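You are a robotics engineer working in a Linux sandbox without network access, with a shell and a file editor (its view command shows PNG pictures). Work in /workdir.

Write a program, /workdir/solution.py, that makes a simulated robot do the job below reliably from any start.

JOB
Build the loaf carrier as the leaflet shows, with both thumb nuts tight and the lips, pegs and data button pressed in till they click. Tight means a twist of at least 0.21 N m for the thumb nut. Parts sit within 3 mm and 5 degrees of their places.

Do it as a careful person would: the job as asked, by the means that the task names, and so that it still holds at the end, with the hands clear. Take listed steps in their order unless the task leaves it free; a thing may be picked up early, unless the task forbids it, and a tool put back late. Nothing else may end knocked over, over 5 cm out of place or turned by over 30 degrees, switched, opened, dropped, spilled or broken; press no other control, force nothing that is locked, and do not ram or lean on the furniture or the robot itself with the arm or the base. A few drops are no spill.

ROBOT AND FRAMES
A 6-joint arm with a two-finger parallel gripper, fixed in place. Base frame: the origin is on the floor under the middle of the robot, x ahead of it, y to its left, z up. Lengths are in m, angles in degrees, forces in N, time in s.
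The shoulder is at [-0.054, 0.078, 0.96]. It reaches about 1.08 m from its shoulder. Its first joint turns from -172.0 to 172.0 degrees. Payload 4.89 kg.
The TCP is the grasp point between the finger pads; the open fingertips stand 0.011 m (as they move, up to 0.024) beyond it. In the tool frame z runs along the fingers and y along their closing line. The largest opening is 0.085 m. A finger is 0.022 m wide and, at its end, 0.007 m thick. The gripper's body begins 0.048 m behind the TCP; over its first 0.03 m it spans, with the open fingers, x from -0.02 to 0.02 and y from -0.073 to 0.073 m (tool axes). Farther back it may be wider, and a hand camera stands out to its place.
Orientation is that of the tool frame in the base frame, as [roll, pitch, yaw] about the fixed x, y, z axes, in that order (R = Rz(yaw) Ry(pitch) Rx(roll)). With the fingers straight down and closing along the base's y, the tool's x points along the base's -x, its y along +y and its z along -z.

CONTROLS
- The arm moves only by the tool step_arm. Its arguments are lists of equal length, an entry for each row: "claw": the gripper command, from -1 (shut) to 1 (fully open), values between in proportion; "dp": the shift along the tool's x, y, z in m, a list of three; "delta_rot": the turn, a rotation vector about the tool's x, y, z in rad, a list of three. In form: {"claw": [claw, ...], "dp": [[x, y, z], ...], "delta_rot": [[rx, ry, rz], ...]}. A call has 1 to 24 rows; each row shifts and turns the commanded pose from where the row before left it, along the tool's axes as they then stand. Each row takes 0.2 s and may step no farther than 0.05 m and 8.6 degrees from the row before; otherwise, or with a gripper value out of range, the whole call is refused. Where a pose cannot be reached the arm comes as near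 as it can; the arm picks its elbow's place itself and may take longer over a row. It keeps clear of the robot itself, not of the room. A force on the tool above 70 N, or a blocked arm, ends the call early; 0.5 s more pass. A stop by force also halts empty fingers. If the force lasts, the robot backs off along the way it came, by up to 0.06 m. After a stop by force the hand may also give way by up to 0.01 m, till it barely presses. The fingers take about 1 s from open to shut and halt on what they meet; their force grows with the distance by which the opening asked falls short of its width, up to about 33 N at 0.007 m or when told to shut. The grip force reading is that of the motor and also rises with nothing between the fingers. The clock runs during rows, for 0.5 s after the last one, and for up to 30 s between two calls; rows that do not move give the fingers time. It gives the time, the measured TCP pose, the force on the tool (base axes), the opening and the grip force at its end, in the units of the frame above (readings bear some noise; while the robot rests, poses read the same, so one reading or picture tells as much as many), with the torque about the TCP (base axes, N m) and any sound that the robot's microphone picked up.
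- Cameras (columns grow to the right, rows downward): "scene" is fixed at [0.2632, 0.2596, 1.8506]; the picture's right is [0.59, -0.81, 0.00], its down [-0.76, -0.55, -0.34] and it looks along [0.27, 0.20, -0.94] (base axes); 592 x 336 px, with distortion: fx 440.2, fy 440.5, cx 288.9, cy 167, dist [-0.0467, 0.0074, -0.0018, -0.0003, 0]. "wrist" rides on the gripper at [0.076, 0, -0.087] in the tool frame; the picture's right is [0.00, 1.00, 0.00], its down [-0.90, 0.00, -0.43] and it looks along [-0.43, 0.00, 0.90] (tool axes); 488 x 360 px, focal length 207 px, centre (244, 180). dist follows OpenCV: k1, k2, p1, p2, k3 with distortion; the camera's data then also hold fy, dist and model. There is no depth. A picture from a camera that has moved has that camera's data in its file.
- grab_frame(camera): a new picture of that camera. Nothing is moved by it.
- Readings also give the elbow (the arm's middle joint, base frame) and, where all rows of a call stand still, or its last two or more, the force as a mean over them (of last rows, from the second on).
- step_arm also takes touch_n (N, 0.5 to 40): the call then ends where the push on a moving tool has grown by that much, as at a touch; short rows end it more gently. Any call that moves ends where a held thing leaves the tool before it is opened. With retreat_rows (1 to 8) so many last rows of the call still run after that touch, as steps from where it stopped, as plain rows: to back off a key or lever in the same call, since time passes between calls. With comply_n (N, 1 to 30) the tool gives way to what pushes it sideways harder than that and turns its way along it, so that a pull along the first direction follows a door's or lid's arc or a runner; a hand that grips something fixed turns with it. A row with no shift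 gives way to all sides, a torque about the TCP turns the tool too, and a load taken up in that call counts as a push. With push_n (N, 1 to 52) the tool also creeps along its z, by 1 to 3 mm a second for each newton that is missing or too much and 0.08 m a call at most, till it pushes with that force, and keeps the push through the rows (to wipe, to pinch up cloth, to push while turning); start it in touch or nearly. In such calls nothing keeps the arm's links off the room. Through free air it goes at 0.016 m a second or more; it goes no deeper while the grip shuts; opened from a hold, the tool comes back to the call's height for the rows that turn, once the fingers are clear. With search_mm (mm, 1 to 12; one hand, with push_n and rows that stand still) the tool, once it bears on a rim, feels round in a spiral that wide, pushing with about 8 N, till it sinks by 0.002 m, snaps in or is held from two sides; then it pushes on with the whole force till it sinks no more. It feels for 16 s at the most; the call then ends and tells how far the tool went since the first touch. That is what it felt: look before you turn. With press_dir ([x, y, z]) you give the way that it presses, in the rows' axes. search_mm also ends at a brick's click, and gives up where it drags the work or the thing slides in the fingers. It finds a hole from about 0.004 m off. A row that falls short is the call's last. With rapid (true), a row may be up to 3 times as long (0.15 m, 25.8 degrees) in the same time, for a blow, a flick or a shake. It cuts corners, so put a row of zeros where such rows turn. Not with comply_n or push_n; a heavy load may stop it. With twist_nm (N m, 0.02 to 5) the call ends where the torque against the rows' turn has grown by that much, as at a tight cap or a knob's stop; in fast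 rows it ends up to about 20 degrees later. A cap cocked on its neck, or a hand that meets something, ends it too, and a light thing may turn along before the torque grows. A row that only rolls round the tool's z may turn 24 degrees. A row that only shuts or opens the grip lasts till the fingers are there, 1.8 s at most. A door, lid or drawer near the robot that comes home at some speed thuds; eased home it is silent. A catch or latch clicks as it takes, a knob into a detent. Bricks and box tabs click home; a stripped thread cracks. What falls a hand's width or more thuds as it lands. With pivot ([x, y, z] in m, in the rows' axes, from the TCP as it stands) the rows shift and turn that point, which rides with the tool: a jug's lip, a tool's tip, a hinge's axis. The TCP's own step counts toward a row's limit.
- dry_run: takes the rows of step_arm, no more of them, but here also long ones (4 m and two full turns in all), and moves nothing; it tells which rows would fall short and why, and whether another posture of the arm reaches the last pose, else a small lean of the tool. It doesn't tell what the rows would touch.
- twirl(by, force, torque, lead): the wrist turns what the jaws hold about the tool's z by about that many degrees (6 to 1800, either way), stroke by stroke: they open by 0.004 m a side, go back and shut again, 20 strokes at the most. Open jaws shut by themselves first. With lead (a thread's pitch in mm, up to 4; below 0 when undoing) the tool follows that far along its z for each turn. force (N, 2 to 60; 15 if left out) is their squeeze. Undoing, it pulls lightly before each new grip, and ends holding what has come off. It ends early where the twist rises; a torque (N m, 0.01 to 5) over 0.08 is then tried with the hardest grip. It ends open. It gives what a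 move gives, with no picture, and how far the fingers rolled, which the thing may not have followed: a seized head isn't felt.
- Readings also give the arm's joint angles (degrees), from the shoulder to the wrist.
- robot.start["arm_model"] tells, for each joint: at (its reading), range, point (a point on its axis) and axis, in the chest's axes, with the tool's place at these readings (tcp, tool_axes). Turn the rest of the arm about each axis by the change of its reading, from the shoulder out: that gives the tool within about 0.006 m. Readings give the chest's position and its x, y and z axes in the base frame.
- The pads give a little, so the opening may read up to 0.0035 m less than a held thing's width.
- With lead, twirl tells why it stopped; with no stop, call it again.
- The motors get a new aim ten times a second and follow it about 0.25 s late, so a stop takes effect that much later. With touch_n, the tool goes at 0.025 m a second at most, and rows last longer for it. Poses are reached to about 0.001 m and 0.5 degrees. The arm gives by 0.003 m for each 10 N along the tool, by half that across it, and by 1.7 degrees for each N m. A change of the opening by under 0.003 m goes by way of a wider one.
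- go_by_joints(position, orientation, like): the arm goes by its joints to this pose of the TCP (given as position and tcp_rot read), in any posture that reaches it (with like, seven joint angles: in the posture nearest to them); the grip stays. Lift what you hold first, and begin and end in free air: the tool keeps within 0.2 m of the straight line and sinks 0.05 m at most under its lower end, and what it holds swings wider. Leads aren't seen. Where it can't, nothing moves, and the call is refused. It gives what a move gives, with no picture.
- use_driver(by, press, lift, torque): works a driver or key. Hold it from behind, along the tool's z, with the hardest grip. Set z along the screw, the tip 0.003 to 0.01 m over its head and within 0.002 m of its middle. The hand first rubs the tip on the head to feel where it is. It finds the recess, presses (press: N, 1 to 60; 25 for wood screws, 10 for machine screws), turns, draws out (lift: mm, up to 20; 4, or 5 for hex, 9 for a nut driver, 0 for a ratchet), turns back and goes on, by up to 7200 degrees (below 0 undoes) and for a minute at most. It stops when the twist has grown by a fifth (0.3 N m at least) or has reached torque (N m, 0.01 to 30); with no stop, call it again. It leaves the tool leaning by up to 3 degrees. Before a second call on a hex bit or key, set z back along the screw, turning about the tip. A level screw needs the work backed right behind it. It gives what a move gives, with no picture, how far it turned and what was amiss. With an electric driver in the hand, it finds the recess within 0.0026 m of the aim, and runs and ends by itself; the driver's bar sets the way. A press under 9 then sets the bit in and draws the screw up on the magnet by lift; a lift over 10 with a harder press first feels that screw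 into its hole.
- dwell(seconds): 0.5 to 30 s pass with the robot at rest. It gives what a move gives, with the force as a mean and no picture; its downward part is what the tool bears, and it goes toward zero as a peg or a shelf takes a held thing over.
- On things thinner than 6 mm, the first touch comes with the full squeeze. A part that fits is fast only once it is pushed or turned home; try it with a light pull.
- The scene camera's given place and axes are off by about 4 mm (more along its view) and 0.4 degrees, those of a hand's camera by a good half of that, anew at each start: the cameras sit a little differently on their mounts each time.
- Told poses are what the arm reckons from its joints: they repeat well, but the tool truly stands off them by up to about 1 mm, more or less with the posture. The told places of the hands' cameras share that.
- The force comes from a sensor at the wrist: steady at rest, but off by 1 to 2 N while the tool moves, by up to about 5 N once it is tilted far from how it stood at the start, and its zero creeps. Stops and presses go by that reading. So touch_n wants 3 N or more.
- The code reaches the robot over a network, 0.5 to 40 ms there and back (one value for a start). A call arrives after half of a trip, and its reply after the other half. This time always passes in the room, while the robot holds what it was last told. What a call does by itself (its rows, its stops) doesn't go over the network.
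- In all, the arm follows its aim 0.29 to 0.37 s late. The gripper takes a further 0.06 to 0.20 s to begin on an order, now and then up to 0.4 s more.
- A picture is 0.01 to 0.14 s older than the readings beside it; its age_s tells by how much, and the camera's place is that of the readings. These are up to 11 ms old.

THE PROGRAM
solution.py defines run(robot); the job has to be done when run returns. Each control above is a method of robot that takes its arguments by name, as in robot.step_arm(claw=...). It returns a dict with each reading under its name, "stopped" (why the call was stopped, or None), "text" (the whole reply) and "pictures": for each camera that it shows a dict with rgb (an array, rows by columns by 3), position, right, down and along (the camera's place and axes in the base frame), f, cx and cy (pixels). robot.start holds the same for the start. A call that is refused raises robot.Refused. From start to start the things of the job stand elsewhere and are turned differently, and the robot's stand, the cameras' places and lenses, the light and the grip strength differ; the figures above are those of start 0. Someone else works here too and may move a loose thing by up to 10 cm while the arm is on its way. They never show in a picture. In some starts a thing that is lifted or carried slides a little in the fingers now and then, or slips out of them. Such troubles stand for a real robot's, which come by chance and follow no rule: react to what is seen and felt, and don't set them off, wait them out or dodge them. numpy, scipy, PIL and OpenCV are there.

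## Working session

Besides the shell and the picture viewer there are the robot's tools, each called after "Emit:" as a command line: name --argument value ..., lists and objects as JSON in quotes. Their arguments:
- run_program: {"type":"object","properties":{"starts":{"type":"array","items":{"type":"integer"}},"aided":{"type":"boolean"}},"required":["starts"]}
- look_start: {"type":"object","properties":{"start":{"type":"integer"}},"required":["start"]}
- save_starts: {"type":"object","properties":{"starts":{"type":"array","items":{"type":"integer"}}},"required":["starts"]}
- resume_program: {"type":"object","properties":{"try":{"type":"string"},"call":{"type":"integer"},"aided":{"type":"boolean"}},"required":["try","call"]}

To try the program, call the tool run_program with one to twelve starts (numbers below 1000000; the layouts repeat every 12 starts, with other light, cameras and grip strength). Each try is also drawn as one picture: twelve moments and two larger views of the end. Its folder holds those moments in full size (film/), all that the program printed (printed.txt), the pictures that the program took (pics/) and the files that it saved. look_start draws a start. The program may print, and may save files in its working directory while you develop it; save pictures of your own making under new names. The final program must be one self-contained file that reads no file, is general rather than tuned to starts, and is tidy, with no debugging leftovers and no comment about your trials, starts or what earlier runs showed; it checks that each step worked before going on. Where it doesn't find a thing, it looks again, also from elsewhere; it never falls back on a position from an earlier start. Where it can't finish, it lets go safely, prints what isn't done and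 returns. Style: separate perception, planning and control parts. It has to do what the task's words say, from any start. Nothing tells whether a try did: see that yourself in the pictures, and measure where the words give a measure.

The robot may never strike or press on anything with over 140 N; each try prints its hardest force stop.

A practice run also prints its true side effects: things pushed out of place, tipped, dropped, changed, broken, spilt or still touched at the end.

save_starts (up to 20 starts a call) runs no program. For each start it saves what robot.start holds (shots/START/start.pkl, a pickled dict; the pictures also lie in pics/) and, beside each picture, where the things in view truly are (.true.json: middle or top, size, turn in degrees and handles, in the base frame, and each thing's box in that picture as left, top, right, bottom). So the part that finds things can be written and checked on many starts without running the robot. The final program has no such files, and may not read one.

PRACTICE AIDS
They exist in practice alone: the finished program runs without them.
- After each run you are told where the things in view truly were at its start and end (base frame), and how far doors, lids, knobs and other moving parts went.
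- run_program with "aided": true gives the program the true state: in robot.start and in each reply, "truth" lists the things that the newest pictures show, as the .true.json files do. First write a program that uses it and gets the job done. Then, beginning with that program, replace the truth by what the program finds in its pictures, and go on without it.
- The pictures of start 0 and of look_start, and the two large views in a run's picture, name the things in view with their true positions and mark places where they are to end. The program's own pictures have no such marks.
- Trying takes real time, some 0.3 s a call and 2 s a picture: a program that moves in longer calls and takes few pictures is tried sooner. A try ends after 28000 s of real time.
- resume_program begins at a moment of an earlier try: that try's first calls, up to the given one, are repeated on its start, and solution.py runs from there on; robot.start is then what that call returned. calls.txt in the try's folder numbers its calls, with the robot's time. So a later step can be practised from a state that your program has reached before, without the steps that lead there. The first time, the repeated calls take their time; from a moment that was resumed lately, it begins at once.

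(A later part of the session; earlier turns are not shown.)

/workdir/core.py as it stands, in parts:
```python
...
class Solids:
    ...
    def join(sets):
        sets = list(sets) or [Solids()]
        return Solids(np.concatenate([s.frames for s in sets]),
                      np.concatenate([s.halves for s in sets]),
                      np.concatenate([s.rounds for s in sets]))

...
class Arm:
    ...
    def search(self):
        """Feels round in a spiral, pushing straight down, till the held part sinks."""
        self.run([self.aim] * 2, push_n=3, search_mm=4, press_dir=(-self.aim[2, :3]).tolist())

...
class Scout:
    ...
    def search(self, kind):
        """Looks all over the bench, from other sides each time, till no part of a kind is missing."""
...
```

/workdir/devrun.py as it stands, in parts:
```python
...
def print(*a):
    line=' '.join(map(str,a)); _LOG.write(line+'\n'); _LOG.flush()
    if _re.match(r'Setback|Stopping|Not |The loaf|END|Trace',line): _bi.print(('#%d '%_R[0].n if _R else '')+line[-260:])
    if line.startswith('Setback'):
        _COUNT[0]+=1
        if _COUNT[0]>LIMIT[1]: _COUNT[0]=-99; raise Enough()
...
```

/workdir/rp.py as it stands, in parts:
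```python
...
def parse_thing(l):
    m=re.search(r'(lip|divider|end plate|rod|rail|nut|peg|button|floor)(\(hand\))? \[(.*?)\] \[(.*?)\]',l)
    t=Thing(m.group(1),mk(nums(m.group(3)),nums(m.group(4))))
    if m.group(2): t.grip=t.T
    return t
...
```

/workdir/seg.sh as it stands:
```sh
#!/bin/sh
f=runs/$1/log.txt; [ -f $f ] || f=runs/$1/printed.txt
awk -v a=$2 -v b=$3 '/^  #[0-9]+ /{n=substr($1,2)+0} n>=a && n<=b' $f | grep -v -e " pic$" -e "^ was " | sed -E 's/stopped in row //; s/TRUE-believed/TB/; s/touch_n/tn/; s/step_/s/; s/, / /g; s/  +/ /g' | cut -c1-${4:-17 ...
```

Emit:
run_program --starts '[204,205,206,207,208,209,210,211,212,213,214,215]' --aided true

```text
start 204: the program ran to its end; ended at 1054 s after 422 calls; force stops 0; side effects: none; picture: runs/031_start204/film.png
truly, at the start (base frame, m): carrier floor middle [0.656, 0.44, 0.819], turned -89.0 degrees; end plate middle [0.66, 0.81, 0.802], turned -90.0 degrees; divider middle [0.49, 0.81, 0.787], turned -90.0 degrees; end plate middle [0.66, 0.73, 0.802], turned -90.0 degrees; divider middle [0.49, 0.73, 0.787], turned -90.0 degrees; fence rod middle [0.615, 0.138, 0.814], turned -90.0 degrees; fence rod middle [0.615, 0.08, 0.814], turned -90.0 degrees; fence rod middle [0.615, 0.022, 0.814], turned -90.0 degrees; fence rod middle [0.675, 0.138, 0.814], turned -90.0 degrees; fence rod middle [0.675, 0.08, 0.814], turned -90.0 degrees; fence rod middle [0.675, 0.022, 0.814], turned -90.0 degrees; top rail middle [0.455, 0.425, 0.756], turned -90.0 degrees; lip strip middle [0.399, 0.695, 0.748], turned -87.0 degrees; lip strip middle [0.486, 0.655, 0.748], turned 2.0 degrees; lip strip middle [0.52, 0.299, 0.748], turned 74.0 degrees; thumb nut middle [0.419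, 0.415, 0.749], turned -143.0 degrees
truly, at the end (base frame, m): carrier floor middle [0.644, 0.434, 0.819], turned -86.0 degrees; end plate middle [0.631, 0.63, 0.815], turned -86.0 degrees; divider middle [0.636, 0.498, 0.788], turned 94.0 degrees; end plate middle [0.657, 0.239, 0.815], turned -86.0 degrees; divider middle [0.644, 0.37, 0.788], turned -86.0 degrees; fence rod middle [0.692, 0.406, 0.815], turned -71.0 degrees; fence rod middle [0.687, 0.47, 0.815], turned -56.0 degrees; fence rod middle [0.683, 0.533, 0.815], turned -41.0 degrees; fence rod middle [0.701, 0.278, 0.815], turned -27.0 degrees; fence rod middle [0.678, 0.597, 0.815], turned -12.0 degrees; fence rod middle [0.696, 0.341, 0.815], turned -56.0 degrees; top rail middle [0.69, 0.438, 0.877], turned -86.0 degrees; lip strip middle [0.587, 0.43, 0.765], turned -86.0 degrees; lip strip middle [0.596, 0.302, 0.765], turned 94.0 degrees; lip strip middle [0.578, 0.558, 0.765], turned 94.0 degrees; thumb nut middle [0.704, 0.242, 0.89], turned 110.0 degrees
#37 Setback: the lip does not look as expected.
#422 The loaf carrier is built.
#422 END t1054 calls 422

start 205: the program ran to its end; ended at 1222 s after 505 calls; force stops 0; side effects: none; picture: runs/031_start205/film.png
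truly, at the start (base frame, m): carrier floor middle [0.752, 0.402, 0.819], turned -89.0 degrees; end plate middle [0.76, 0.76, 0.802], turned -90.0 degrees; divider middle [0.59, 0.76, 0.787], turned -90.0 degrees; end plate middle [0.76, 0.68, 0.802], turned -90.0 degrees; divider middle [0.59, 0.68, 0.787], turned -90.0 degrees; fence rod middle [0.715, 0.088, 0.814], turned -90.0 degrees; fence rod middle [0.715, 0.03, 0.814], turned -90.0 degrees; fence rod middle [0.715, -0.028, 0.814], turned -90.0 degrees; fence rod middle [0.775, 0.088, 0.814], turned -90.0 degrees; fence rod middle [0.775, 0.03, 0.814], turned -90.0 degrees; fence rod middle [0.775, -0.028, 0.814], turned -90.0 degrees; top rail middle [0.555, 0.375, 0.756], turned -90.0 degrees; lip strip middle [0.623, 0.502, 0.748], turned -87.0 degrees; lip strip middle [0.883, 0.588, 0.748], turned -84.0 degrees; lip strip middle [0.85, 0.216, 0.748], turned 82.0 degrees; thumb nut middle [0.703, -0.106, 0.749], turned -62.0 degrees
truly, at the end (base frame, m): carrier floor middle [0.715, 0.388, 0.819], turned -78.0 degrees; end plate middle [0.675, 0.581, 0.815], turned -78.0 degrees; divider middle [0.698, 0.45, 0.788], turned 102.0 degrees; end plate middle [0.756, 0.196, 0.815], turned -77.0 degrees; divider middle [0.724, 0.325, 0.788], turned -78.0 degrees; fence rod middle [0.766, 0.367, 0.815], turned -79.0 degrees; fence rod middle [0.74, 0.492, 0.815], turned -48.0 degrees; fence rod middle [0.754, 0.429, 0.815], turned -48.0 degrees; fence rod middle [0.793, 0.241, 0.815], turned -154.0 degrees; fence rod middle [0.727, 0.554, 0.815], turned 12.0 degrees; fence rod middle [0.78, 0.304, 0.815], turned -63.0 degrees; top rail middle [0.761, 0.398, 0.877], turned -78.0 degrees; lip strip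 middle [0.633, 0.502, 0.765], turned -78.0 degrees; lip strip middle [0.686, 0.251, 0.765], turned -78.0 degrees; lip strip middle [0.659, 0.376, 0.765], turned 102.0 degrees; thumb nut middle [0.8, 0.206, 0.89], turned -67.0 degrees
#43 Setback: the lip is not between the fingers.
#505 The loaf carrier is built.
#505 END t1222 calls 505

start 206: the program ran to its end; ended at 1129 s after 450 calls; force stops 0; side effects: none; picture: runs/031_start206/film.png
truly, at the start (base frame, m): carrier floor middle [0.65, 0.425, 0.819], turned -90.0 degrees; end plate middle [0.66, 0.81, 0.802], turned -90.0 degrees; divider middle [0.49, 0.81, 0.787], turned -90.0 degrees; end plate middle [0.66, 0.73, 0.802], turned -90.0 degrees; divider middle [0.49, 0.73, 0.787], turned -90.0 degrees; fence rod middle [0.615, 0.138, 0.814], turned -90.0 degrees; fence rod middle [0.615, 0.08, 0.814], turned -90.0 degrees; fence rod middle [0.615, 0.022, 0.814], turned -90.0 degrees; fence rod middle [0.675, 0.138, 0.814], turned -90.0 degrees; fence rod middle [0.675, 0.08, 0.814], turned -90.0 degrees; fence rod middle [0.675, 0.022, 0.814], turned -90.0 degrees; top rail middle [0.455, 0.425, 0.756], turned -90.0 degrees; lip strip middle [0.497, 0.902, 0.748], turned -53.0 degrees; lip strip middle [0.612, 0.653, 0.748], turned -177.0 degrees; lip strip middle [0.67, 0.183, 0.748], turned 159.0 degrees; thumb nut middle [0.623, -0.019, 0.749], turned -115.0 degrees
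truly, at the end (base frame, m): carrier floor middle [0.645, 0.424, 0.819], turned -89.0 degrees; end plate middle [0.641, 0.62, 0.815], turned -89.0 degrees; divider middle [0.64, 0.488, 0.788], turned 91.0 degrees; end plate middle [0.649, 0.228, 0.815], turned -88.0 degrees; divider middle [0.642, 0.36, 0.788], turned -89.0 degrees; fence rod middle [0.691, 0.393, 0.815], turned -74.0 degrees; fence rod middle [0.69, 0.457, 0.815], turned -39.0 degrees; fence rod middle [0.689, 0.521, 0.815], turned -44.0 degrees; fence rod middle [0.694, 0.266, 0.815], turned -33.0 degrees; fence rod middle [0.687, 0.585, 0.815], turned -13.0 degrees; fence rod middle [0.693, 0.329, 0.815], turned -59.0 degrees; top rail middle [0.691, 0.425, 0.877], turned -89.0 degrees; lip strip middle [0.591, 0.295, 0.765], turned -89.0 degrees; lip strip middle [0.588, 0.423, 0.765], turned -89.0 degrees; lip strip middle [0.585, 0.551, 0.765], turned -89.0 degrees; thumb nut middle [0.687, 0.621, 0.89], turned -12.0 degrees
#450 The loaf carrier is built.
#450 END t1129 calls 450

start 207: the program ran to its end; ended at 1355 s after 561 calls; force stops 0; side effects: none; picture: runs/031_start207/film.png
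truly, at the start (base frame, m): carrier floor middle [0.714, 0.358, 0.819], turned -89.0 degrees; end plate middle [0.71, 0.76, 0.802], turned -90.0 degrees; divider middle [0.54, 0.76, 0.787], turned -90.0 degrees; end plate middle [0.71, 0.68, 0.802], turned -90.0 degrees; divider middle [0.54, 0.68, 0.787], turned -90.0 degrees; fence rod middle [0.665, 0.088, 0.814], turned -90.0 degrees; fence rod middle [0.665, 0.03, 0.814], turned -90.0 degrees; fence rod middle [0.665, -0.028, 0.814], turned -90.0 degrees; fence rod middle [0.725, 0.088, 0.814], turned -90.0 degrees; fence rod middle [0.725, 0.03, 0.814], turned -90.0 degrees; fence rod middle [0.725, -0.028, 0.814], turned -90.0 degrees; top rail middle [0.505, 0.375, 0.756], turned -90.0 degrees; lip strip middle [0.582, 0.521, 0.748], turned -112.0 degrees; lip strip middle [0.814, 0.224, 0.748], turned -91.0 degrees; lip strip middle [0.579, -0.127, 0.748], turned -38.0 degrees; thumb nut middle [0.544, 0.042, 0.765], turned -18.0 degrees
truly, at the end (base frame, m): carrier floor middle [0.71, 0.358, 0.819], turned -88.0 degrees; end plate middle [0.702, 0.554, 0.815], turned -88.0 degrees; divider middle [0.703, 0.421, 0.788], turned 92.0 degrees; end plate middle [0.718, 0.162, 0.815], turned -87.0 degrees; divider middle [0.708, 0.294, 0.788], turned -88.0 degrees; fence rod middle [0.757, 0.327, 0.815], turned -73.0 degrees; fence rod middle [0.755, 0.391, 0.815], turned -58.0 degrees; fence rod middle [0.752, 0.456, 0.815], turned -60.0 degrees; fence rod middle [0.763, 0.199, 0.815], turned -162.0 degrees; fence rod middle [0.76, 0.263, 0.815], turned -58.0 degrees; fence rod middle [0.75, 0.52, 0.815], turned -12.0 degrees; top rail middle [0.756, 0.359, 0.877], turned -88.0 degrees; lip strip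 middle [0.653, 0.355, 0.765], turned -87.0 degrees; lip strip middle [0.659, 0.227, 0.765], turned -87.0 degrees; lip strip middle [0.648, 0.483, 0.765], turned 92.0 degrees; thumb nut middle [0.748, 0.555, 0.89], turned -151.0 degrees
#77 Setback: a part has slipped in the fingers.
#116 Setback: a part has slipped in the fingers.
#561 The loaf carrier is built.
#561 END t1355 calls 561

start 208: the program ran to its end; ended at 1270 s after 513 calls; force stops 0; side effects: none; picture: runs/031_start208/film.png
truly, at the start (base frame, m): carrier floor middle [0.75, 0.375, 0.819], turned -90.0 degrees; end plate middle [0.76, 0.76, 0.802], turned -90.0 degrees; divider middle [0.59, 0.76, 0.787], turned -90.0 degrees; end plate middle [0.76, 0.68, 0.802], turned -90.0 degrees; divider middle [0.59, 0.68, 0.787], turned -90.0 degrees; fence rod middle [0.715, 0.088, 0.814], turned -90.0 degrees; fence rod middle [0.715, 0.03, 0.814], turned -90.0 degrees; fence rod middle [0.715, -0.028, 0.814], turned -90.0 degrees; fence rod middle [0.775, 0.088, 0.814], turned -90.0 degrees; fence rod middle [0.775, 0.03, 0.814], turned -90.0 degrees; fence rod middle [0.775, -0.028, 0.814], turned -90.0 degrees; top rail middle [0.555, 0.375, 0.756], turned -90.0 degrees; lip strip middle [0.628, 0.617, 0.748], turned 169.0 degrees; lip strip middle [0.617, 0.415, 0.748], turned -66.0 degrees; lip strip middle [0.926, 0.126, 0.748], turned -1.0 degrees; thumb nut middle [0.82, -0.063, 0.749], turned 0.0 degrees
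truly, at the end (base frame, m): carrier floor middle [0.723, 0.355, 0.819], turned -83.0 degrees; end plate middle [0.699, 0.549, 0.815], turned -83.0 degrees; divider middle [0.711, 0.418, 0.788], turned 97.0 degrees; end plate middle [0.747, 0.16, 0.815], turned -84.0 degrees; divider middle [0.727, 0.291, 0.788], turned -83.0 degrees; fence rod middle [0.788, 0.201, 0.815], turned 168.0 degrees; fence rod middle [0.765, 0.392, 0.815], turned -53.0 degrees; fence rod middle [0.757, 0.456, 0.815], turned -52.0 degrees; fence rod middle [0.749, 0.519, 0.815], turned -8.0 degrees; fence rod middle [0.78, 0.265, 0.815], turned -68.0 degrees; fence rod middle [0.772, 0.329, 0.815], turned -54.0 degrees; top rail middle [0.769, 0.36, 0.877], turned -83.0 degrees; lip strip middle [0.667, 0.348, 0.765], turned -83.0 degrees; lip strip middle [0.651, 0.475, 0.765], turned -83.0 degrees; lip strip middle [0.682, 0.221, 0.765], turned 97.0 degrees; thumb nut middle [0.745, 0.555, 0.89], turned -135.0 degrees
#186 Setback: the end plate is not seen as it was put.
#252 Setback: a part has slipped in the fingers.
#272 Setback: the rod has been put down unsteadily.
#513 The loaf carrier is built.
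#513 END t1270 calls 513

start 209: the program ran to its end; ended at 1018 s after 416 calls; force stops 0; side effects: none; picture: runs/031_start209/film.png
truly, at the start (base frame, m): carrier floor middle [0.654, 0.462, 0.819], turned -91.0 degrees; end plate middle [0.66, 0.81, 0.802], turned -90.0 degrees; divider middle [0.49, 0.81, 0.787], turned -90.0 degrees; end plate middle [0.66, 0.73, 0.802], turned -90.0 degrees; divider middle [0.49, 0.73, 0.787], turned -90.0 degrees; fence rod middle [0.615, 0.138, 0.814], turned -90.0 degrees; fence rod middle [0.615, 0.08, 0.814], turned -90.0 degrees; fence rod middle [0.615, 0.022, 0.814], turned -90.0 degrees; fence rod middle [0.675, 0.138, 0.814], turned -90.0 degrees; fence rod middle [0.675, 0.08, 0.814], turned -90.0 degrees; fence rod middle [0.675, 0.022, 0.814], turned -90.0 degrees; top rail middle [0.455, 0.425, 0.756], turned -90.0 degrees; lip strip middle [0.522, 0.603, 0.748], turned -83.0 degrees; lip strip middle [0.546, 0.329, 0.748], turned -84.0 degrees; lip strip middle [0.838, 0.094, 0.748], turned -50.0 degrees; thumb nut middle [0.508, 0.072, 0.765], turned -172.0 degrees
truly, at the end (base frame, m): carrier floor middle [0.632, 0.448, 0.819], turned -85.0 degrees; end plate middle [0.615, 0.644, 0.815], turned -85.0 degrees; divider middle [0.623, 0.512, 0.788], turned 95.0 degrees; end plate middle [0.649, 0.253, 0.815], turned -85.0 degrees; divider middle [0.634, 0.384, 0.788], turned -85.0 degrees; fence rod middle [0.681, 0.42, 0.815], turned -71.0 degrees; fence rod middle [0.675, 0.484, 0.815], turned -56.0 degrees; fence rod middle [0.67, 0.548, 0.815], turned -40.0 degrees; fence rod middle [0.692, 0.293, 0.815], turned -146.0 degrees; fence rod middle [0.664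, 0.612, 0.815], turned -10.0 degrees; fence rod middle [0.687, 0.357, 0.815], turned -56.0 degrees; top rail middle [0.678, 0.453, 0.877], turned -85.0 degrees; lip strip middle [0.575, 0.443, 0.765], turned -85.0 degrees; lip strip middle [0.564, 0.571, 0.765], turned -85.0 degrees; lip strip middle [0.586, 0.316, 0.765], turned 95.0 degrees; thumb nut middle [0.661, 0.647, 0.89], turned -157.0 degrees
#416 The loaf carrier is built.
#416 END t1018 calls 416

start 210: the program ran to its end; ended at 1375 s after 689 calls; force stops 0; side effects: none; picture: runs/031_start210/film.png
truly, at the start (base frame, m): carrier floor middle [0.75, 0.406, 0.819], turned -89.0 degrees; end plate middle [0.76, 0.81, 0.802], turned -90.0 degrees; divider middle [0.59, 0.81, 0.787], turned -90.0 degrees; end plate middle [0.76, 0.73, 0.802], turned -90.0 degrees; divider middle [0.59, 0.73, 0.787], turned -90.0 degrees; fence rod middle [0.715, 0.138, 0.814], turned -90.0 degrees; fence rod middle [0.715, 0.08, 0.814], turned -90.0 degrees; fence rod middle [0.715, 0.022, 0.814], turned -90.0 degrees; fence rod middle [0.775, 0.138, 0.814], turned -90.0 degrees; fence rod middle [0.775, 0.08, 0.814], turned -90.0 degrees; fence rod middle [0.775, 0.022, 0.814], turned -90.0 degrees; top rail middle [0.555, 0.425, 0.756], turned -90.0 degrees; lip strip middle [0.836, 0.648, 0.748], turned 176.0 degrees; lip strip middle [0.852, 0.442, 0.748], turned 95.0 degrees; lip strip middle [0.617, 0.55, 0.748], turned -81.0 degrees; thumb nut middle [0.553, -0.015, 0.752], turned -57.0 degrees
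truly, at the end (base frame, m): carrier floor middle [0.708, 0.395, 0.819], turned -76.0 degrees; end plate middle [0.755, 0.205, 0.815], turned -77.0 degrees; divider middle [0.689, 0.457, 0.788], turned -76.0 degrees; end plate middle [0.663, 0.585, 0.815], turned -76.0 degrees; divider middle [0.72, 0.333, 0.788], turned 103.0 degrees; fence rod middle [0.761, 0.375, 0.815], turned -76.0 degrees; fence rod middle [0.745, 0.437, 0.815], turned -61.0 degrees; fence rod middle [0.731, 0.499, 0.815], turned -47.0 degrees; fence rod middle [0.791, 0.25, 0.815], turned -152.0 degrees; fence rod middle [0.716, 0.562, 0.815], turned -9.0 degrees; fence rod middle [0.776, 0.312, 0.815], turned -61.0 degrees; top rail middle [0.754, 0.406, 0.877], turned -76.0 degrees; lip strip middle [0.683, 0.258, 0.765], turned -76.0 degrees; lip strip middle [0.653, 0.382, 0.765], turned 104.0 degrees; lip strip middle [0.623, 0.506, 0.765], turned -77.0 degrees; thumb nut middle [1.129, 0.655, 0.756], turned 6.0 degrees
#76 Setback: a part has slipped in the fingers.
#451 Setback: the nut is not seen in its place.
#469 Setback: the nut is not seen in its place.
#487 Setback: the nut is not seen in its place.
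#505 Setback: the nut is not seen in its place.
#523 Setback: the nut is not seen in its place.
#542 Setback: the nut is not seen in its place.
#561 Setback: the nut is not seen in its place.
#579 Setback: the nut is not seen in its place.
#597 Setback: the nut is not seen in its place.
#615 Setback: the nut is not seen in its place.
#633 Setback: the nut is not seen in its place.
#651 Setback: the nut is not seen in its place.
#669 Setback: the nut is not seen in its place.
#688 Setback: the nut is not seen in its place.
#688 Stopping: dev limit
#689 Not mounted and fast: 1 x nut, 1 x button, 2 x peg.
#689 END t1375 calls 689

start 211: the program ran to its end; ended at 1217 s after 513 calls; force stops 0; side effects: none; picture: runs/031_start211/film.png
truly, at the start (base frame, m): carrier floor middle [0.65, 0.375, 0.819], turned -90.0 degrees; end plate middle [0.66, 0.76, 0.802], turned -90.0 degrees; divider middle [0.49, 0.76, 0.787], turned -90.0 degrees; end plate middle [0.66, 0.68, 0.802], turned -90.0 degrees; divider middle [0.49, 0.68, 0.787], turned -90.0 degrees; fence rod middle [0.615, 0.088, 0.814], turned -90.0 degrees; fence rod middle [0.615, 0.03, 0.814], turned -90.0 degrees; fence rod middle [0.615, -0.028, 0.814], turned -90.0 degrees; fence rod middle [0.675, 0.088, 0.814], turned -90.0 degrees; fence rod middle [0.675, 0.03, 0.814], turned -90.0 degrees; fence rod middle [0.675, -0.028, 0.814], turned -90.0 degrees; top rail middle [0.455, 0.375, 0.756], turned -90.0 degrees; lip strip middle [0.532, 0.448, 0.748], turned 74.0 degrees; lip strip middle [0.406, 0.475, 0.748], turned 85.0 degrees; lip strip middle [0.529, -0.128, 0.748], turned 176.0 degrees; thumb nut middle [0.716, 0.06, 0.749], turned 133.0 degrees
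truly, at the end (base frame, m): carrier floor middle [0.649, 0.375, 0.819], turned -90.0 degrees; end plate middle [0.649, 0.572, 0.815], turned -90.0 degrees; divider middle [0.645, 0.311, 0.788], turned -90.0 degrees; end plate middle [0.649, 0.179, 0.815], turned -90.0 degrees; divider middle [0.645, 0.44, 0.788], turned 90.0 degrees; fence rod middle [0.696, 0.344, 0.815], turned -75.0 degrees; fence rod middle [0.695, 0.408, 0.815], turned -59.0 degrees; fence rod middle [0.695, 0.472, 0.815], turned -46.0 degrees; fence rod middle [0.695, 0.216, 0.815], turned -150.0 degrees; fence rod middle [0.695, 0.279, 0.815], turned -59.0 degrees; fence rod middle [0.696, 0.536, 0.815], turned -17.0 degrees; top rail middle [0.695, 0.376, 0.877], turned -90.0 degrees; lip strip middle [0.593, 0.247, 0.765], turned 90.0 degrees; lip strip middle [0.592, 0.375, 0.765], turned 90.0 degrees; lip strip middle [0.592, 0.503, 0.765], turned -90.0 degrees; thumb nut middle [0.695, 0.571, 0.89], turned 133.0 degrees
#92 Setback: a part has slipped in the fingers.
#117 Setback: a part has slipped in the fingers.
#406 Setback: a part has slipped in the fingers.
#513 The loaf carrier is built.
#513 END t1217 calls 513

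start 212: the program ran to its end; ended at 1197 s after 492 calls; force stops 0; side effects: none; picture: runs/031_start212/film.png
truly, at the start (base frame, m): carrier floor middle [0.634, 0.498, 0.819], turned -88.0 degrees; end plate middle [0.66, 0.86, 0.802], turned -90.0 degrees; divider middle [0.49, 0.86, 0.787], turned -90.0 degrees; end plate middle [0.66, 0.78, 0.802], turned -90.0 degrees; divider middle [0.49, 0.78, 0.787], turned -90.0 degrees; fence rod middle [0.615, 0.188, 0.814], turned -90.0 degrees; fence rod middle [0.615, 0.13, 0.814], turned -90.0 degrees; fence rod middle [0.615, 0.072, 0.814], turned -90.0 degrees; fence rod middle [0.675, 0.188, 0.814], turned -90.0 degrees; fence rod middle [0.675, 0.13, 0.814], turned -90.0 degrees; fence rod middle [0.675, 0.072, 0.814], turned -90.0 degrees; top rail middle [0.455, 0.475, 0.756], turned -90.0 degrees; lip strip middle [0.514, 0.541, 0.748], turned -98.0 degrees; lip strip middle [0.398, 0.597, 0.748], turned -74.0 degrees; lip strip middle [0.519, 0.366, 0.748], turned -69.0 degrees; thumb nut middle [0.449, 0.009, 0.749], turned -74.0 degrees
truly, at the end (base frame, m): carrier floor middle [0.612, 0.473, 0.819], turned -83.0 degrees; end plate middle [0.589, 0.668, 0.815], turned -82.0 degrees; divider middle [0.6, 0.536, 0.788], turned -83.0 degrees; end plate middle [0.636, 0.278, 0.815], turned -83.0 degrees; divider middle [0.616, 0.409, 0.788], turned -83.0 degrees; fence rod middle [0.662, 0.447, 0.815], turned -51.0 degrees; fence rod middle [0.654, 0.51, 0.815], turned -53.0 degrees; fence rod middle [0.647, 0.573, 0.815], turned -53.0 degrees; fence rod middle [0.678, 0.32, 0.815], turned -131.0 degrees; fence rod middle [0.639, 0.637, 0.815], turned -23.0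 degrees; fence rod middle [0.669, 0.383, 0.815], turned -54.0 degrees; top rail middle [0.658, 0.478, 0.877], turned -83.0 degrees; lip strip middle [0.556, 0.466, 0.765], turned -83.0 degrees; lip strip middle [0.54, 0.593, 0.765], turned -83.0 degrees; lip strip middle [0.571, 0.339, 0.765], turned -83.0 degrees; thumb nut middle [0.634, 0.673, 0.89], turned -41.0 degrees
#492 The loaf carrier is built.
#492 END t1197 calls 492

start 213: the program ran to its end; ended at 1105 s after 442 calls; force stops 0; side effects: none; picture: runs/031_start213/film.png
truly, at the start (base frame, m): carrier floor middle [0.581, 0.12, 0.819], turned -90.0 degrees; end plate middle [0.61, 0.51, 0.802], turned -90.0 degrees; divider middle [0.44, 0.51, 0.787], turned -90.0 degrees; end plate middle [0.61, 0.43, 0.802], turned -90.0 degrees; divider middle [0.44, 0.43, 0.787], turned -90.0 degrees; fence rod middle [0.565, -0.162, 0.814], turned -90.0 degrees; fence rod middle [0.565, -0.22, 0.814], turned -90.0 degrees; fence rod middle [0.565, -0.278, 0.814], turned -90.0 degrees; fence rod middle [0.625, -0.162, 0.814], turned -90.0 degrees; fence rod middle [0.625, -0.22, 0.814], turned -90.0 degrees; fence rod middle [0.625, -0.278, 0.814], turned -90.0 degrees; top rail middle [0.405, 0.125, 0.756], turned -90.0 degrees; lip strip middle [0.655, 0.358, 0.748], turned -172.0 degrees; lip strip middle [0.462, 0.259, 0.748], turned -74.0 degrees; lip strip middle [0.356, 0.229, 0.748], turned 88.0 degrees; thumb nut middle [0.624, -0.121, 0.749], turned 179.0 degrees
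truly, at the end (base frame, m): carrier floor middle [0.581, 0.12, 0.819], turned -90.0 degrees; end plate middle [0.581, -0.076, 0.815], turned -90.0 degrees; divider middle [0.577, 0.056, 0.788], turned -90.0 degrees; end plate middle [0.58, 0.315, 0.815], turned -90.0 degrees; divider middle [0.576, 0.184, 0.788], turned -90.0 degrees; fence rod middle [0.626, 0.216, 0.815], turned -45.0 degrees; fence rod middle [0.627, 0.152, 0.815], turned -56.0 degrees; fence rod middle [0.626, 0.088, 0.815], turned -45.0 degrees; fence rod middle [0.627, 0.024, 0.815], turned -75.0 degrees; fence rod middle [0.626, 0.28, 0.815], turned 15.0 degrees; fence rod middle [0.627, -0.04, 0.815], turned -119.0 degrees; top rail middle [0.627, 0.12, 0.877], turned -90.0 degrees; lip strip middle [0.524, 0.119, 0.765], turned 90.0 degrees; lip strip middle [0.524, -0.009, 0.765], turned 90.0 degrees; lip strip middle [0.523, 0.247, 0.765], turned 90.0 degrees; thumb nut middle [0.627, -0.076, 0.89], turned 41.0 degrees
#442 The loaf carrier is built.
#442 END t1105 calls 442

start 214: the program ran to its end; ended at 1028 s after 419 calls; force stops 0; side effects: none; picture: runs/031_start214/film.png
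truly, at the start (base frame, m): carrier floor middle [0.628, 0.431, 0.819], turned -86.0 degrees; end plate middle [0.61, 0.81, 0.802], turned -90.0 degrees; divider middle [0.44, 0.81, 0.787], turned -90.0 degrees; end plate middle [0.61, 0.73, 0.802], turned -90.0 degrees; divider middle [0.44, 0.73, 0.787], turned -90.0 degrees; fence rod middle [0.565, 0.138, 0.814], turned -90.0 degrees; fence rod middle [0.565, 0.08, 0.814], turned -90.0 degrees; fence rod middle [0.565, 0.022, 0.814], turned -90.0 degrees; fence rod middle [0.625, 0.138, 0.814], turned -90.0 degrees; fence rod middle [0.625, 0.08, 0.814], turned -90.0 degrees; fence rod middle [0.625, 0.022, 0.814], turned -90.0 degrees; top rail middle [0.405, 0.425, 0.756], turned -90.0 degrees; lip strip middle [0.358, 0.613, 0.748], turned 85.0 degrees; lip strip middle [0.482, 0.406, 0.748], turned -132.0 degrees; lip strip middle [0.365, 0.139, 0.748], turned -72.0 degrees; thumb nut middle [0.459, 0.265, 0.749], turned -98.0 degrees
truly, at the end (base frame, m): carrier floor middle [0.627, 0.431, 0.819], turned -86.0 degrees; end plate middle [0.613, 0.626, 0.815], turned -86.0 degrees; divider middle [0.618, 0.495, 0.788], turned -86.0 degrees; end plate middle [0.641, 0.236, 0.815], turned -85.0 degrees; divider middle [0.628, 0.367, 0.788], turned -86.0 degrees; fence rod middle [0.676, 0.402, 0.815], turned -71.0 degrees; fence rod middle [0.671, 0.466, 0.815], turned -56.0 degrees; fence rod middle [0.666, 0.53, 0.815], turned -41.0 degrees; fence rod middle [0.685, 0.275, 0.815], turned -146.0 degrees; fence rod middle [0.662, 0.594, 0.815], turned -26.0 degrees; fence rod middle [0.68, 0.339, 0.815], turned -56.0 degrees; top rail middle [0.673, 0.434, 0.877], turned -86.0 degrees; lip strip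 middle [0.58, 0.3, 0.765], turned 94.0 degrees; lip strip middle [0.57, 0.427, 0.765], turned -86.0 degrees; lip strip middle [0.561, 0.555, 0.765], turned -86.0 degrees; thumb nut middle [0.659, 0.63, 0.89], turned 175.0 degrees
#419 The loaf carrier is built.
#419 END t1028 calls 419

start 215: the program ran to its end; ended at 1091 s after 437 calls; force stops 0; side effects: none; picture: runs/031_start215/film.png
truly, at the start (base frame, m): carrier floor middle [0.635, 0.37, 0.819], turned -90.0 degrees; end plate middle [0.61, 0.81, 0.802], turned -90.0 degrees; divider middle [0.44, 0.81, 0.787], turned -90.0 degrees; end plate middle [0.61, 0.73, 0.802], turned -90.0 degrees; divider middle [0.44, 0.73, 0.787], turned -90.0 degrees; fence rod middle [0.565, 0.138, 0.814], turned -90.0 degrees; fence rod middle [0.565, 0.08, 0.814], turned -90.0 degrees; fence rod middle [0.565, 0.022, 0.814], turned -90.0 degrees; fence rod middle [0.625, 0.138, 0.814], turned -90.0 degrees; fence rod middle [0.625, 0.08, 0.814], turned -90.0 degrees; fence rod middle [0.625, 0.022, 0.814], turned -90.0 degrees; top rail middle [0.405, 0.425, 0.756], turned -90.0 degrees; lip strip middle [0.502, 0.565, 0.748], turned 94.0 degrees; lip strip middle [0.464, 0.477, 0.748], turned -93.0 degrees; lip strip middle [0.531, 0.272, 0.748], turned -98.0 degrees; thumb nut middle [0.53, 0.377, 0.749], turned -157.0 degrees
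truly, at the end (base frame, m): carrier floor middle [0.635, 0.37, 0.819], turned -90.0 degrees; end plate middle [0.633, 0.175, 0.815], turned -91.0 degrees; divider middle [0.631, 0.435, 0.788], turned -91.0 degrees; end plate middle [0.637, 0.566, 0.815], turned -91.0 degrees; divider middle [0.63, 0.307, 0.788], turned -91.0 degrees; fence rod middle [0.681, 0.338, 0.815], turned -75.0 degrees; fence rod middle [0.681, 0.402, 0.815], turned -60.0 degrees; fence rod middle [0.681, 0.466, 0.815], turned -45.0 degrees; fence rod middle [0.679, 0.21, 0.815], turned 149.0 degrees; fence rod middle [0.682, 0.53, 0.815], turned -15.0 degrees; fence rod middle [0.68, 0.274, 0.815], turned -60.0 degrees; top rail middle [0.68, 0.371, 0.877], turned -90.0 degrees; lip strip middle [0.578, 0.371, 0.765], turned 90.0 degrees; lip strip middle [0.579, 0.499, 0.765], turned -91.0 degrees; lip strip middle [0.577, 0.243, 0.765], turned -90.0 degrees; thumb nut middle [0.682, 0.566, 0.89], turned 89.0 degrees
#334 Setback: the nut does not look as expected.
#437 The loaf carrier is built.
#437 END t1091 calls 437
```

```bash
cd /workdir; ./seg.sh 031_start210 432 470 200 | cut -c1-200
```

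```text
 floor 0.80 floor [709. 395. 756.6] [ 0. -0. 13.7] m0.00 TB [-1. 0. -0.1] yaw -76.0 tilt 0
 height -1.2 nut [800.1 215.5 880.6] [ 0. -0. 13.7] m0.71 TB [-247.1 -230.5 -138.1] yaw -57.0 tilt 36
 #433 t919 s6 [799. 215.5 957.7] [-179.6 0.7 -158.0] F[0.2 -0.4 -0.4] T[0.06 -0.02 -0.01] w48.4 
== t919 #433 CARRY nut [553.9 -16.5 739.8] [-0. 0. 0.] m0.60 -> floor cost 2.9 lean 0 open 48
 #434 t924 s19 [554. -16.4 815.4] [180.0 -0.2 90.1] F[1.5 0.1 0.1] T[-0.01 0.17 0.0] w48.4 
 track nut [554.1 -14.5 739.8] [ -0. -0. -90.] m0.44 TB [-1.1 -0.5 2.7] yaw -57.0 tilt 36
 #436 t925 s2 [554.2 -15.2 804.1] [180.0 -0.2 90.1] F[0.4 -0.6 -0.4] T[0.09 -0.01 0.0] w48.4 
 #437 t927 s7 tn=8 [554.3 -14.6 770.1] [180.0 -0.2 90.1] F[0.1 -0.3 0.2] T[0.03 -0.05 0.0] w48.4 
 #438 t928 s1 [554.5 -14.7 770.2] [180.0 -0.2 90.1] F[0.2 0.4 0.3] T[-0.08 -0.02 0.0] w32.4 
 #439 t930 s6 [554.3 -14.5 788.2] [180.0 -0.2 90.1] F[0.7 0.1 -0.9] T[-0.02 0.05 0.0] w32.4 
 hand slid=True nut(hand) [-2.2 0. 37. ] [-180. -0.1 180. ] m0.39 TB [-0.9 1.7 9.1] yaw -58.0 tilt 37
 #441 t936 s24 [705.8 595.1 953.5] [179.9 0.0 -136.2] F[0.8 -0.2 -0.6] T[0.03 0.05 0.0] w32.4 
 hand slid=False nut(hand) [-2.3 0.1 37. ] [-180. -0.1 180. ] m0.28 TB [-1.5 -1.7 9.8] yaw 75.0 tilt 36
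 floor 0.74 floor [709.2 394.9 756.6] [ 0. -0. 13.6] m0.00 TB [-1.2 0.1 -0.1] yaw -76.0 tilt 0
 #443 t938 s4 tn=7 [705.7 594.9 939.5] [179.9 0.0 -136.2] F[0.0 0.2 -0.2] T[-0.02 -0.06 0.01] w32.4 
 #444 t939 s2 [705.7 595. 939.4] [179.9 0.0 -136.2] F[0.0 -0.2 -0.2] T[0.03 -0.06 0.0] w32.4 
 #445 t940 s2 [706.2 594.1 939.5] [179.9 0.0 -136.7] F[0.0 0.0 -0.5] T[-0.01 -0.05 0.0] w32.4 
 lined [0. 0.5 0.1] 0.32
 #446 t942 s10 tn=4 [706.2 594. 927.3] [179.9 0.0 -136.7] F[0.9 0.3 0.2] T[-0.02 0.05 0.02] w32.4 10: touch 
 left 9.7
 #447 t945 s11 push_n=5 [706.3 597.2 927.1] [-179.9 0.3 135.4] F[0.1 -0.5 5.7] T[-0.01 0.02 0.01] w32.4 
 rolled 9.5
 #448 t947 s1 [706.3 597.3 927.2] [-179.7 0.3 135.4] F[0.7 0.3 -0.3] T[-0.06 0.04 0.0] w40.0 heard=thud
== t947 #448 TIGHTEN nut [707.8 596.2 880.6] [ 0. -0. 13.6] m0.28
 #449 t948 s1 [706.3 597.3 927.2] [-179.7 0.3 135.5] F[0.7 0.5 0.0] T[-0.09 0.06 0.01] w48.0 
 floor 0.85 floor [709. 394.6 756.6] [ 0. -0. 13.4] m0.00 TB [-0.9 0.4 -0.1] yaw -76.0 tilt 0
 height None nut [708.2 596. 880.6] [ 0. -0. 13.4] m0.00 TB [ 299.8 34. -134.1] yaw -170.0 tilt 90
 #451 t950 s6 [705.6 597. 969.8] [-180.0 0.4 147.2] F[0.8 0.3 -0.8] T[-0.05 0.07 0.01] w48.0 
Setback: the nut is not seen in its place.
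== t950 #451 REVIEW [708. 596. 890.]
== t950 #451 LOCATE_FLOOR
 #452 t953 s10 [668. 509.1 943.6] [-179.9 18.8 -166.8] F[0.2 -0.4 0.0] T[0.01 -0.01 0.05] w85.2 
 #454 t956 s11 [723.5 275.5 944. ] [179.9 18.6 -166.6] F[0.6 0.4 -0.1] T[-0.09 0.03 0.02] w85.2 
 #456 t959 s10 [774.2 410.7 991.4] [-179.9 -6.0 -166.6] F[0.6 -0.3 -0.8] T[0.07 0.04 0.0] w85.2 
 floor 0.77 floor [709. 395.2 756.6] [-0. -0. 13.6] m0.00 TB [-1. -0.2 -0.1] yaw -76.0 tilt 0 (2.9s)
 #458 t964 s10 [685.6 597.1 990.9] [179.8 17.8 177.5] F[0.7 -0.6 -0.7] T[0.06 0.01 0.06] w85.2 
 #460 t967 s10 [650.8 543.2 936.2] [179.6 42.0 -137.4] F[0.0 -0.1 0.5] T[-0.15 0.0 0.01] w85.2 
 #462 t971 s13 [710.4 633.1 922.5] [179.8 6.0 -92.3] F[1.3 -0.8 -0.1] T[0.09 0.12 0.0] w85.2 
 #464 t974 s12 [679.8 614.8 923. ] [-180.0 7.1 -32.2] F[0.8 -0.3 -0.4] T[0.03 0.06 0.0] w85.2 
 height -1.2 rod [716.2 561.5 756.6] [-0. -0. 13.6] m0.60 TB [-0.2 0.5 0.4] yaw -9.0 tilt 0
 reconsidered True rod [716.2 561.5 756.6] [-0. -0. 13.6] m0.60 TB [-0.2 0.5 0.4] yaw -9.0 tilt 0
 height 0.6 end plate [663. 585.7 756.6] [-0. -0. 13.6] m0.79 TB [-0. -0.7 0.4] yaw -76.0 tilt 0
 reconsidered True end plate [663. 585.7 756.6] [-0. -0. 13.6] m0.79 TB [-0. -0.7 0.4] yaw -76.0 tilt 0
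 found 
 #466 t979 s18 [708.5 597.3 962.9] [-180.0 -0.4 -137.0] F[0.6 0.3 -0.4] T[-0.06 0.04 0.0] w48.0 
== t979 #466 TIGHTEN nut [707.7 596.5 880.6] [-0. -0. 13.6] m0.00
 #467 t980 s1 [708.5 597.3 963. ] [-180.0 -0.4 -137.0] F[0.8 0.4 -0.3] T[-0.07 0.07 0.01] w48.0 
 floor 0.76 floor [709. 394.7 756.6] [-0. -0. 13.5] m0.00 TB [-1. 0.3 -0.1] yaw -76.0 tilt 0
 height None nut [707.9 596. 880.6] [-0. -0. 13.5] m0.00 TB [ 421.1 59. -134.1] yaw 6.0 tilt 90
 #469 t981 s6 [706.9 596.6 991.6] [-179.9 0.1 -138.2] F[0.7 0.5 -0.7] T[-0.06 0.04 0.0] w48.0 out of reach approached as far as the arm can: row 4 (row 4: joint 3 at its end (1 is at the shoulder); sh
Setback: the nut is not seen in its place.
== t981 #469 REVIEW [708. 596. 890.]
== t981 #469 LOCATE_FLOOR
 #470 t984 s9 [667.7 507.3 943.9] [179.6 18.7 -166.5] F[0.4 0.1 0.3] T[-0.06 0.04 0.01] w85.2 
```

```bash
cd /workdir; cat > t49.py <<'EOF'
from rp import *
import collections
D=collections.defaultdict(lambda:collections.defaultdict(list))
for name in sorted(os.path.basename(p) for p in glob.glob('runs/031_*')+glob.glob('runs/030_*')+glob.glob('runs/02[13]_*')):
    L=open(f'runs/{name}/log.txt').read().split('\n')
    for i,l in enumerate(L):
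        if ' CARRY ' in l:
            t=parse_thing(l); m0=float(re.search(r' m(\d\.\d+)',l).group(1)); ms=[]; tr=None
            for x in L[i+1:]:
                if x.startswith('==') or x.startswith('Setback'): break
                if x.startswith(' track') and tr is None and not ms: tr=float(re.search(r' m(\d\.\d+)',x).group(1))
                if x.startswith(' hand'): ms.append(float(re.search(r' m(\d\.\d+)',x).group(1)))
            D[t.kind]['found'].append((m0,name[1:3]+name[9:],l.split()[2]))
            if tr is not None: D[t.kind]['pick'].append((tr,name[1:3]+name[9:],l.split()[2]))
            if ms: D[t.kind]['hand1'].append((ms[0],name[1:3]+name[9:],l.split()[2]))
            if ms[1:]: D[t.kind]['hand2'].append((ms[1],name[1:3]+name[9:],l.split()[2]))
for k in D:
    for w in D[k]:
        v=sorted(x for x in D[k][w] if x[0]>0); print(k,w,len(v),np.percentile([x[0] for x in v],[10,25,50,90]).round(2),' '.join('%.2f:%s%s'%x for x in v[:7]))
EOF
python t49.py; grep -n "doubt" src/*; grep -n "found" runs/031_start210/log.txt | head -2 | cut -c1-900
```

```text
lip found 121 [0.76 0.82 0.85 0.9 ] 0.56:30140#93 0.58:31212#83 0.62:30132#138 0.63:31213#36 0.64:31215#84 0.65:2323#82 0.67:2121#36
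lip pick 117 [0.9  0.93 0.93 0.95] 0.08:2114#102 0.08:2114#111 0.08:2114#120 0.09:2114#93 0.70:30132#138 0.72:31207#151 0.82:30132#119
lip hand1 113 [0.83 0.88 0.9  0.92] 0.04:2114#69 0.69:30132#119 0.71:2114#120 0.72:31207#151 0.75:31206#35 0.76:2114#52 0.78:30133#76
lip hand2 105 [0.73 0.77 0.8  0.88] 0.63:2121#73 0.63:31213#70 0.67:31206#35 0.68:30134#92 0.68:31210#127 0.69:30141#79 0.69:31207#151
divider found 74 [0.72 0.74 0.76 0.82] 0.39:30132#239 0.69:31206#132 0.70:2322#135 0.71:30136#116 0.71:31206#116 0.72:2322#109 0.72:31205#148
divider pick 74 [0.69 0.72 0.75 0.79] 0.20:30132#239 0.34:30132#228 0.65:31206#132 0.65:31209#116 0.67:2114#169 0.67:30137#140 0.68:31204#122
divider hand1 72 [0.7  0.73 0.77 0.81] 0.53:31211#159 0.54:31210#185 0.55:2318#108 0.59:30135#168 0.64:2322#109 0.69:30140#139 0.70:2318#126
divider hand2 66 [0.75 0.78 0.8  0.84] 0.64:2318#108 0.64:31210#185 0.71:30135#168 0.72:2318#126 0.75:2315#115 0.75:30132#359 0.75:30132#424
end plate found 21 [0.57 0.63 0.76 0.87] 0.41:2120#248 0.53:31205#220 0.57:30136#186 0.58:2120#272 0.61:2316#180 0.63:2318#177 0.63:30133#234
end plate pick 79 [0.51 0.74 0.85 0.89] 0.08:2120#237 0.15:2113#191 0.16:2113#181 0.19:2113#199 0.26:2120#195 0.29:2114#214 0.34:2120#248
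end plate hand1 73 [0.71 0.77 0.81 0.85] 0.63:31210#242 0.64:31207#270 0.66:30140#155 0.68:2120#172 0.69:31212#163 0.69:31214#141 0.71:2322#172
end plate hand2 71 [0.66 0.7  0.75 0.8 ] 0.55:30134#296 0.60:31210#242 0.61:31207#270 0.62:30132#474 0.64:2120#172 0.64:31205#181 0.65:30140#155
rod found 204 [0.61 0.65 0.69 0.75] 0.48:30135#485 0.50:2322#300 0.51:30141#653 0.54:30141#374 0.54:31208#327 0.55:30141#724 0.55:31208#228
rod pick 204 [0.53 0.57 0.62 0.7 ] 0.14:30136#286 0.42:30132#543 0.46:2312#267 0.48:31209#235 0.48:31210#344 0.49:2318#227 0.49:2318#275
rod hand1 203 [0.49 0.54 0.57 0.65] 0.33:30141#653 0.39:30132#581 0.42:30140#280 0.43:31215#248 0.44:30141#724 0.45:2114#295 0.45:2315#223
rod hand2 186 [0.45 0.5  0.55 0.62] 0.31:31207#293 0.34:30141#250 0.36:30141#690 0.38:30141#724 0.38:31206#228 0.39:31205#270 0.40:30140#387
rail found 30 [0.91 0.92 0.93 0.94] 0.90:2315#278 0.90:31206#301 0.91:2322#322 0.91:30140#417 0.91:30141#809 0.91:31208#367 0.91:31211#344
rail pick 30 [0.93 0.94 0.94 0.95] 0.93:2322#322 0.93:30140#417 0.93:31206#301 0.93:31208#367 0.93:31211#344 0.93:31215#279 0.94:2114#350
rail hand1 30 [0.79 0.8  0.82 0.9 ] 0.74:2322#322 0.76:2114#350 0.77:30132#778 0.79:2312#305 0.79:30134#519 0.79:30136#590 0.80:2120#397
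rail hand2 27 [0.63 0.64 0.69 0.78] 0.58:2322#322 0.62:2114#350 0.63:2312#305 0.63:30132#778 0.63:31204#276 0.64:2120#397 0.64:31206#301
nut found 83 [0.67 0.7  0.77 0.82] 0.53:30141#881 0.58:30141#674 0.59:2120#123 0.60:31210#433 0.64:31211#368 0.64:31211#84 0.64:31212#387
nut pick 80 [0.63 0.73 0.77 0.82] 0.09:2319#342 0.32:30141#881 0.34:30141#871 0.44:31210#433 0.52:31212#114 0.54:2121#385 0.56:31213#338
nut hand1 78 [0.67 0.71 0.75 0.8 ] 0.39:31210#433 0.64:2315#316 0.64:31211#84 0.65:2114#404 0.65:31211#398 0.66:2318#351 0.66:31207#428
nut hand2 71 [0.66 0.7  0.74 0.78] 0.28:31210#433 0.62:31206#361 0.62:31215#303 0.63:2318#351 0.65:31205#402 0.66:2322#376 0.66:2322#392
button found 34 [0.77 0.8  0.84 0.86] 0.70:30132#977 0.75:30134#913 0.75:30135#749 0.77:2121#431 0.77:31207#108 0.77:31207#504 0.78:31207#487
button pick 32 [0.77 0.81 0.82 0.85] 0.68:31207#487 0.70:31207#108 0.71:30135#749 0.77:31207#199 0.78:30132#977 0.78:31204#364 0.80:30134#913
button hand1 31 [0.7  0.72 0.74 0.79] 0.57:31207#108 0.67:31207#199 0.68:31204#364 0.70:2113#439 0.70:2312#392 0.71:30135#749 0.72:31207#487
button hand2 27 [0.7  0.74 0.76 0.81] 0.67:31205#431 0.68:30134#913 0.68:31204#364 0.72:31207#487 0.72:31211#453 0.72:31215#379 0.74:2318#398
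peg found 64 [0.68 0.71 0.73 0.78] 0.52:31205#130 0.54:30140#484 0.63:30134#974 0.66:2113#477 0.66:2318#416 0.67:31205#465 0.68:2312#426
peg pick 64 [0.61 0.63 0.66 0.72] 0.43:2312#426 0.59:31215#396 0.60:31209#376 0.61:2121#464 0.61:2315#409 0.61:30134#930 0.61:31206#409
peg hand1 63 [0.64 0.68 0.71 0.76] 0.50:31213#86 0.54:2121#92 0.60:2312#426 0.62:31208#489 0.63:2322#438 0.63:31205#130 0.64:2114#451
peg hand2 57 [0.66 0.69 0.73 0.78] 0.17:2312#426 0.60:2322#469 0.63:2113#477 0.63:2322#438 0.65:2322#500 0.66:31205#465 0.66:31205#481
src/30_fit.py:14:        self.doubt = 0.4            # a poorer match than this calls for a closer look
src/75_hand.py:229:        if eyes.shows(view, thing) and eyes.track(thing, [view]) < thing.doubt:
src/75_hand.py:230:            thing.doubt -= 0.15
54: found lip [852.2 441.6 739.8] [ 0.  -0.   5.3] m0.89 | lip [836.4 648.1 739.9] [-0.  -0.  86.4] m0.88 | lip [617.4 550.2 739.9] [0. 0. 9.] m0.86 | nut [523.4 144.2 739.6] [ 0.  -0.  -5.3] m0.80 | nut [553.9 -16.5 739.8] [-0.  0.  0.] m0.60 | button [661.8 -54.6 747. ] [ 0. -0.  0.] m0.88 | peg [895.6   5.9 747.1] [-0.  0. -0.] m0.72 | peg [853.3 106.4 746.9] [0. 0. 0.] m0.68 (14.5s)
134: found lip [695.7 276.9 756.4] [ 0.  -0.   1.1] m0.53
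```

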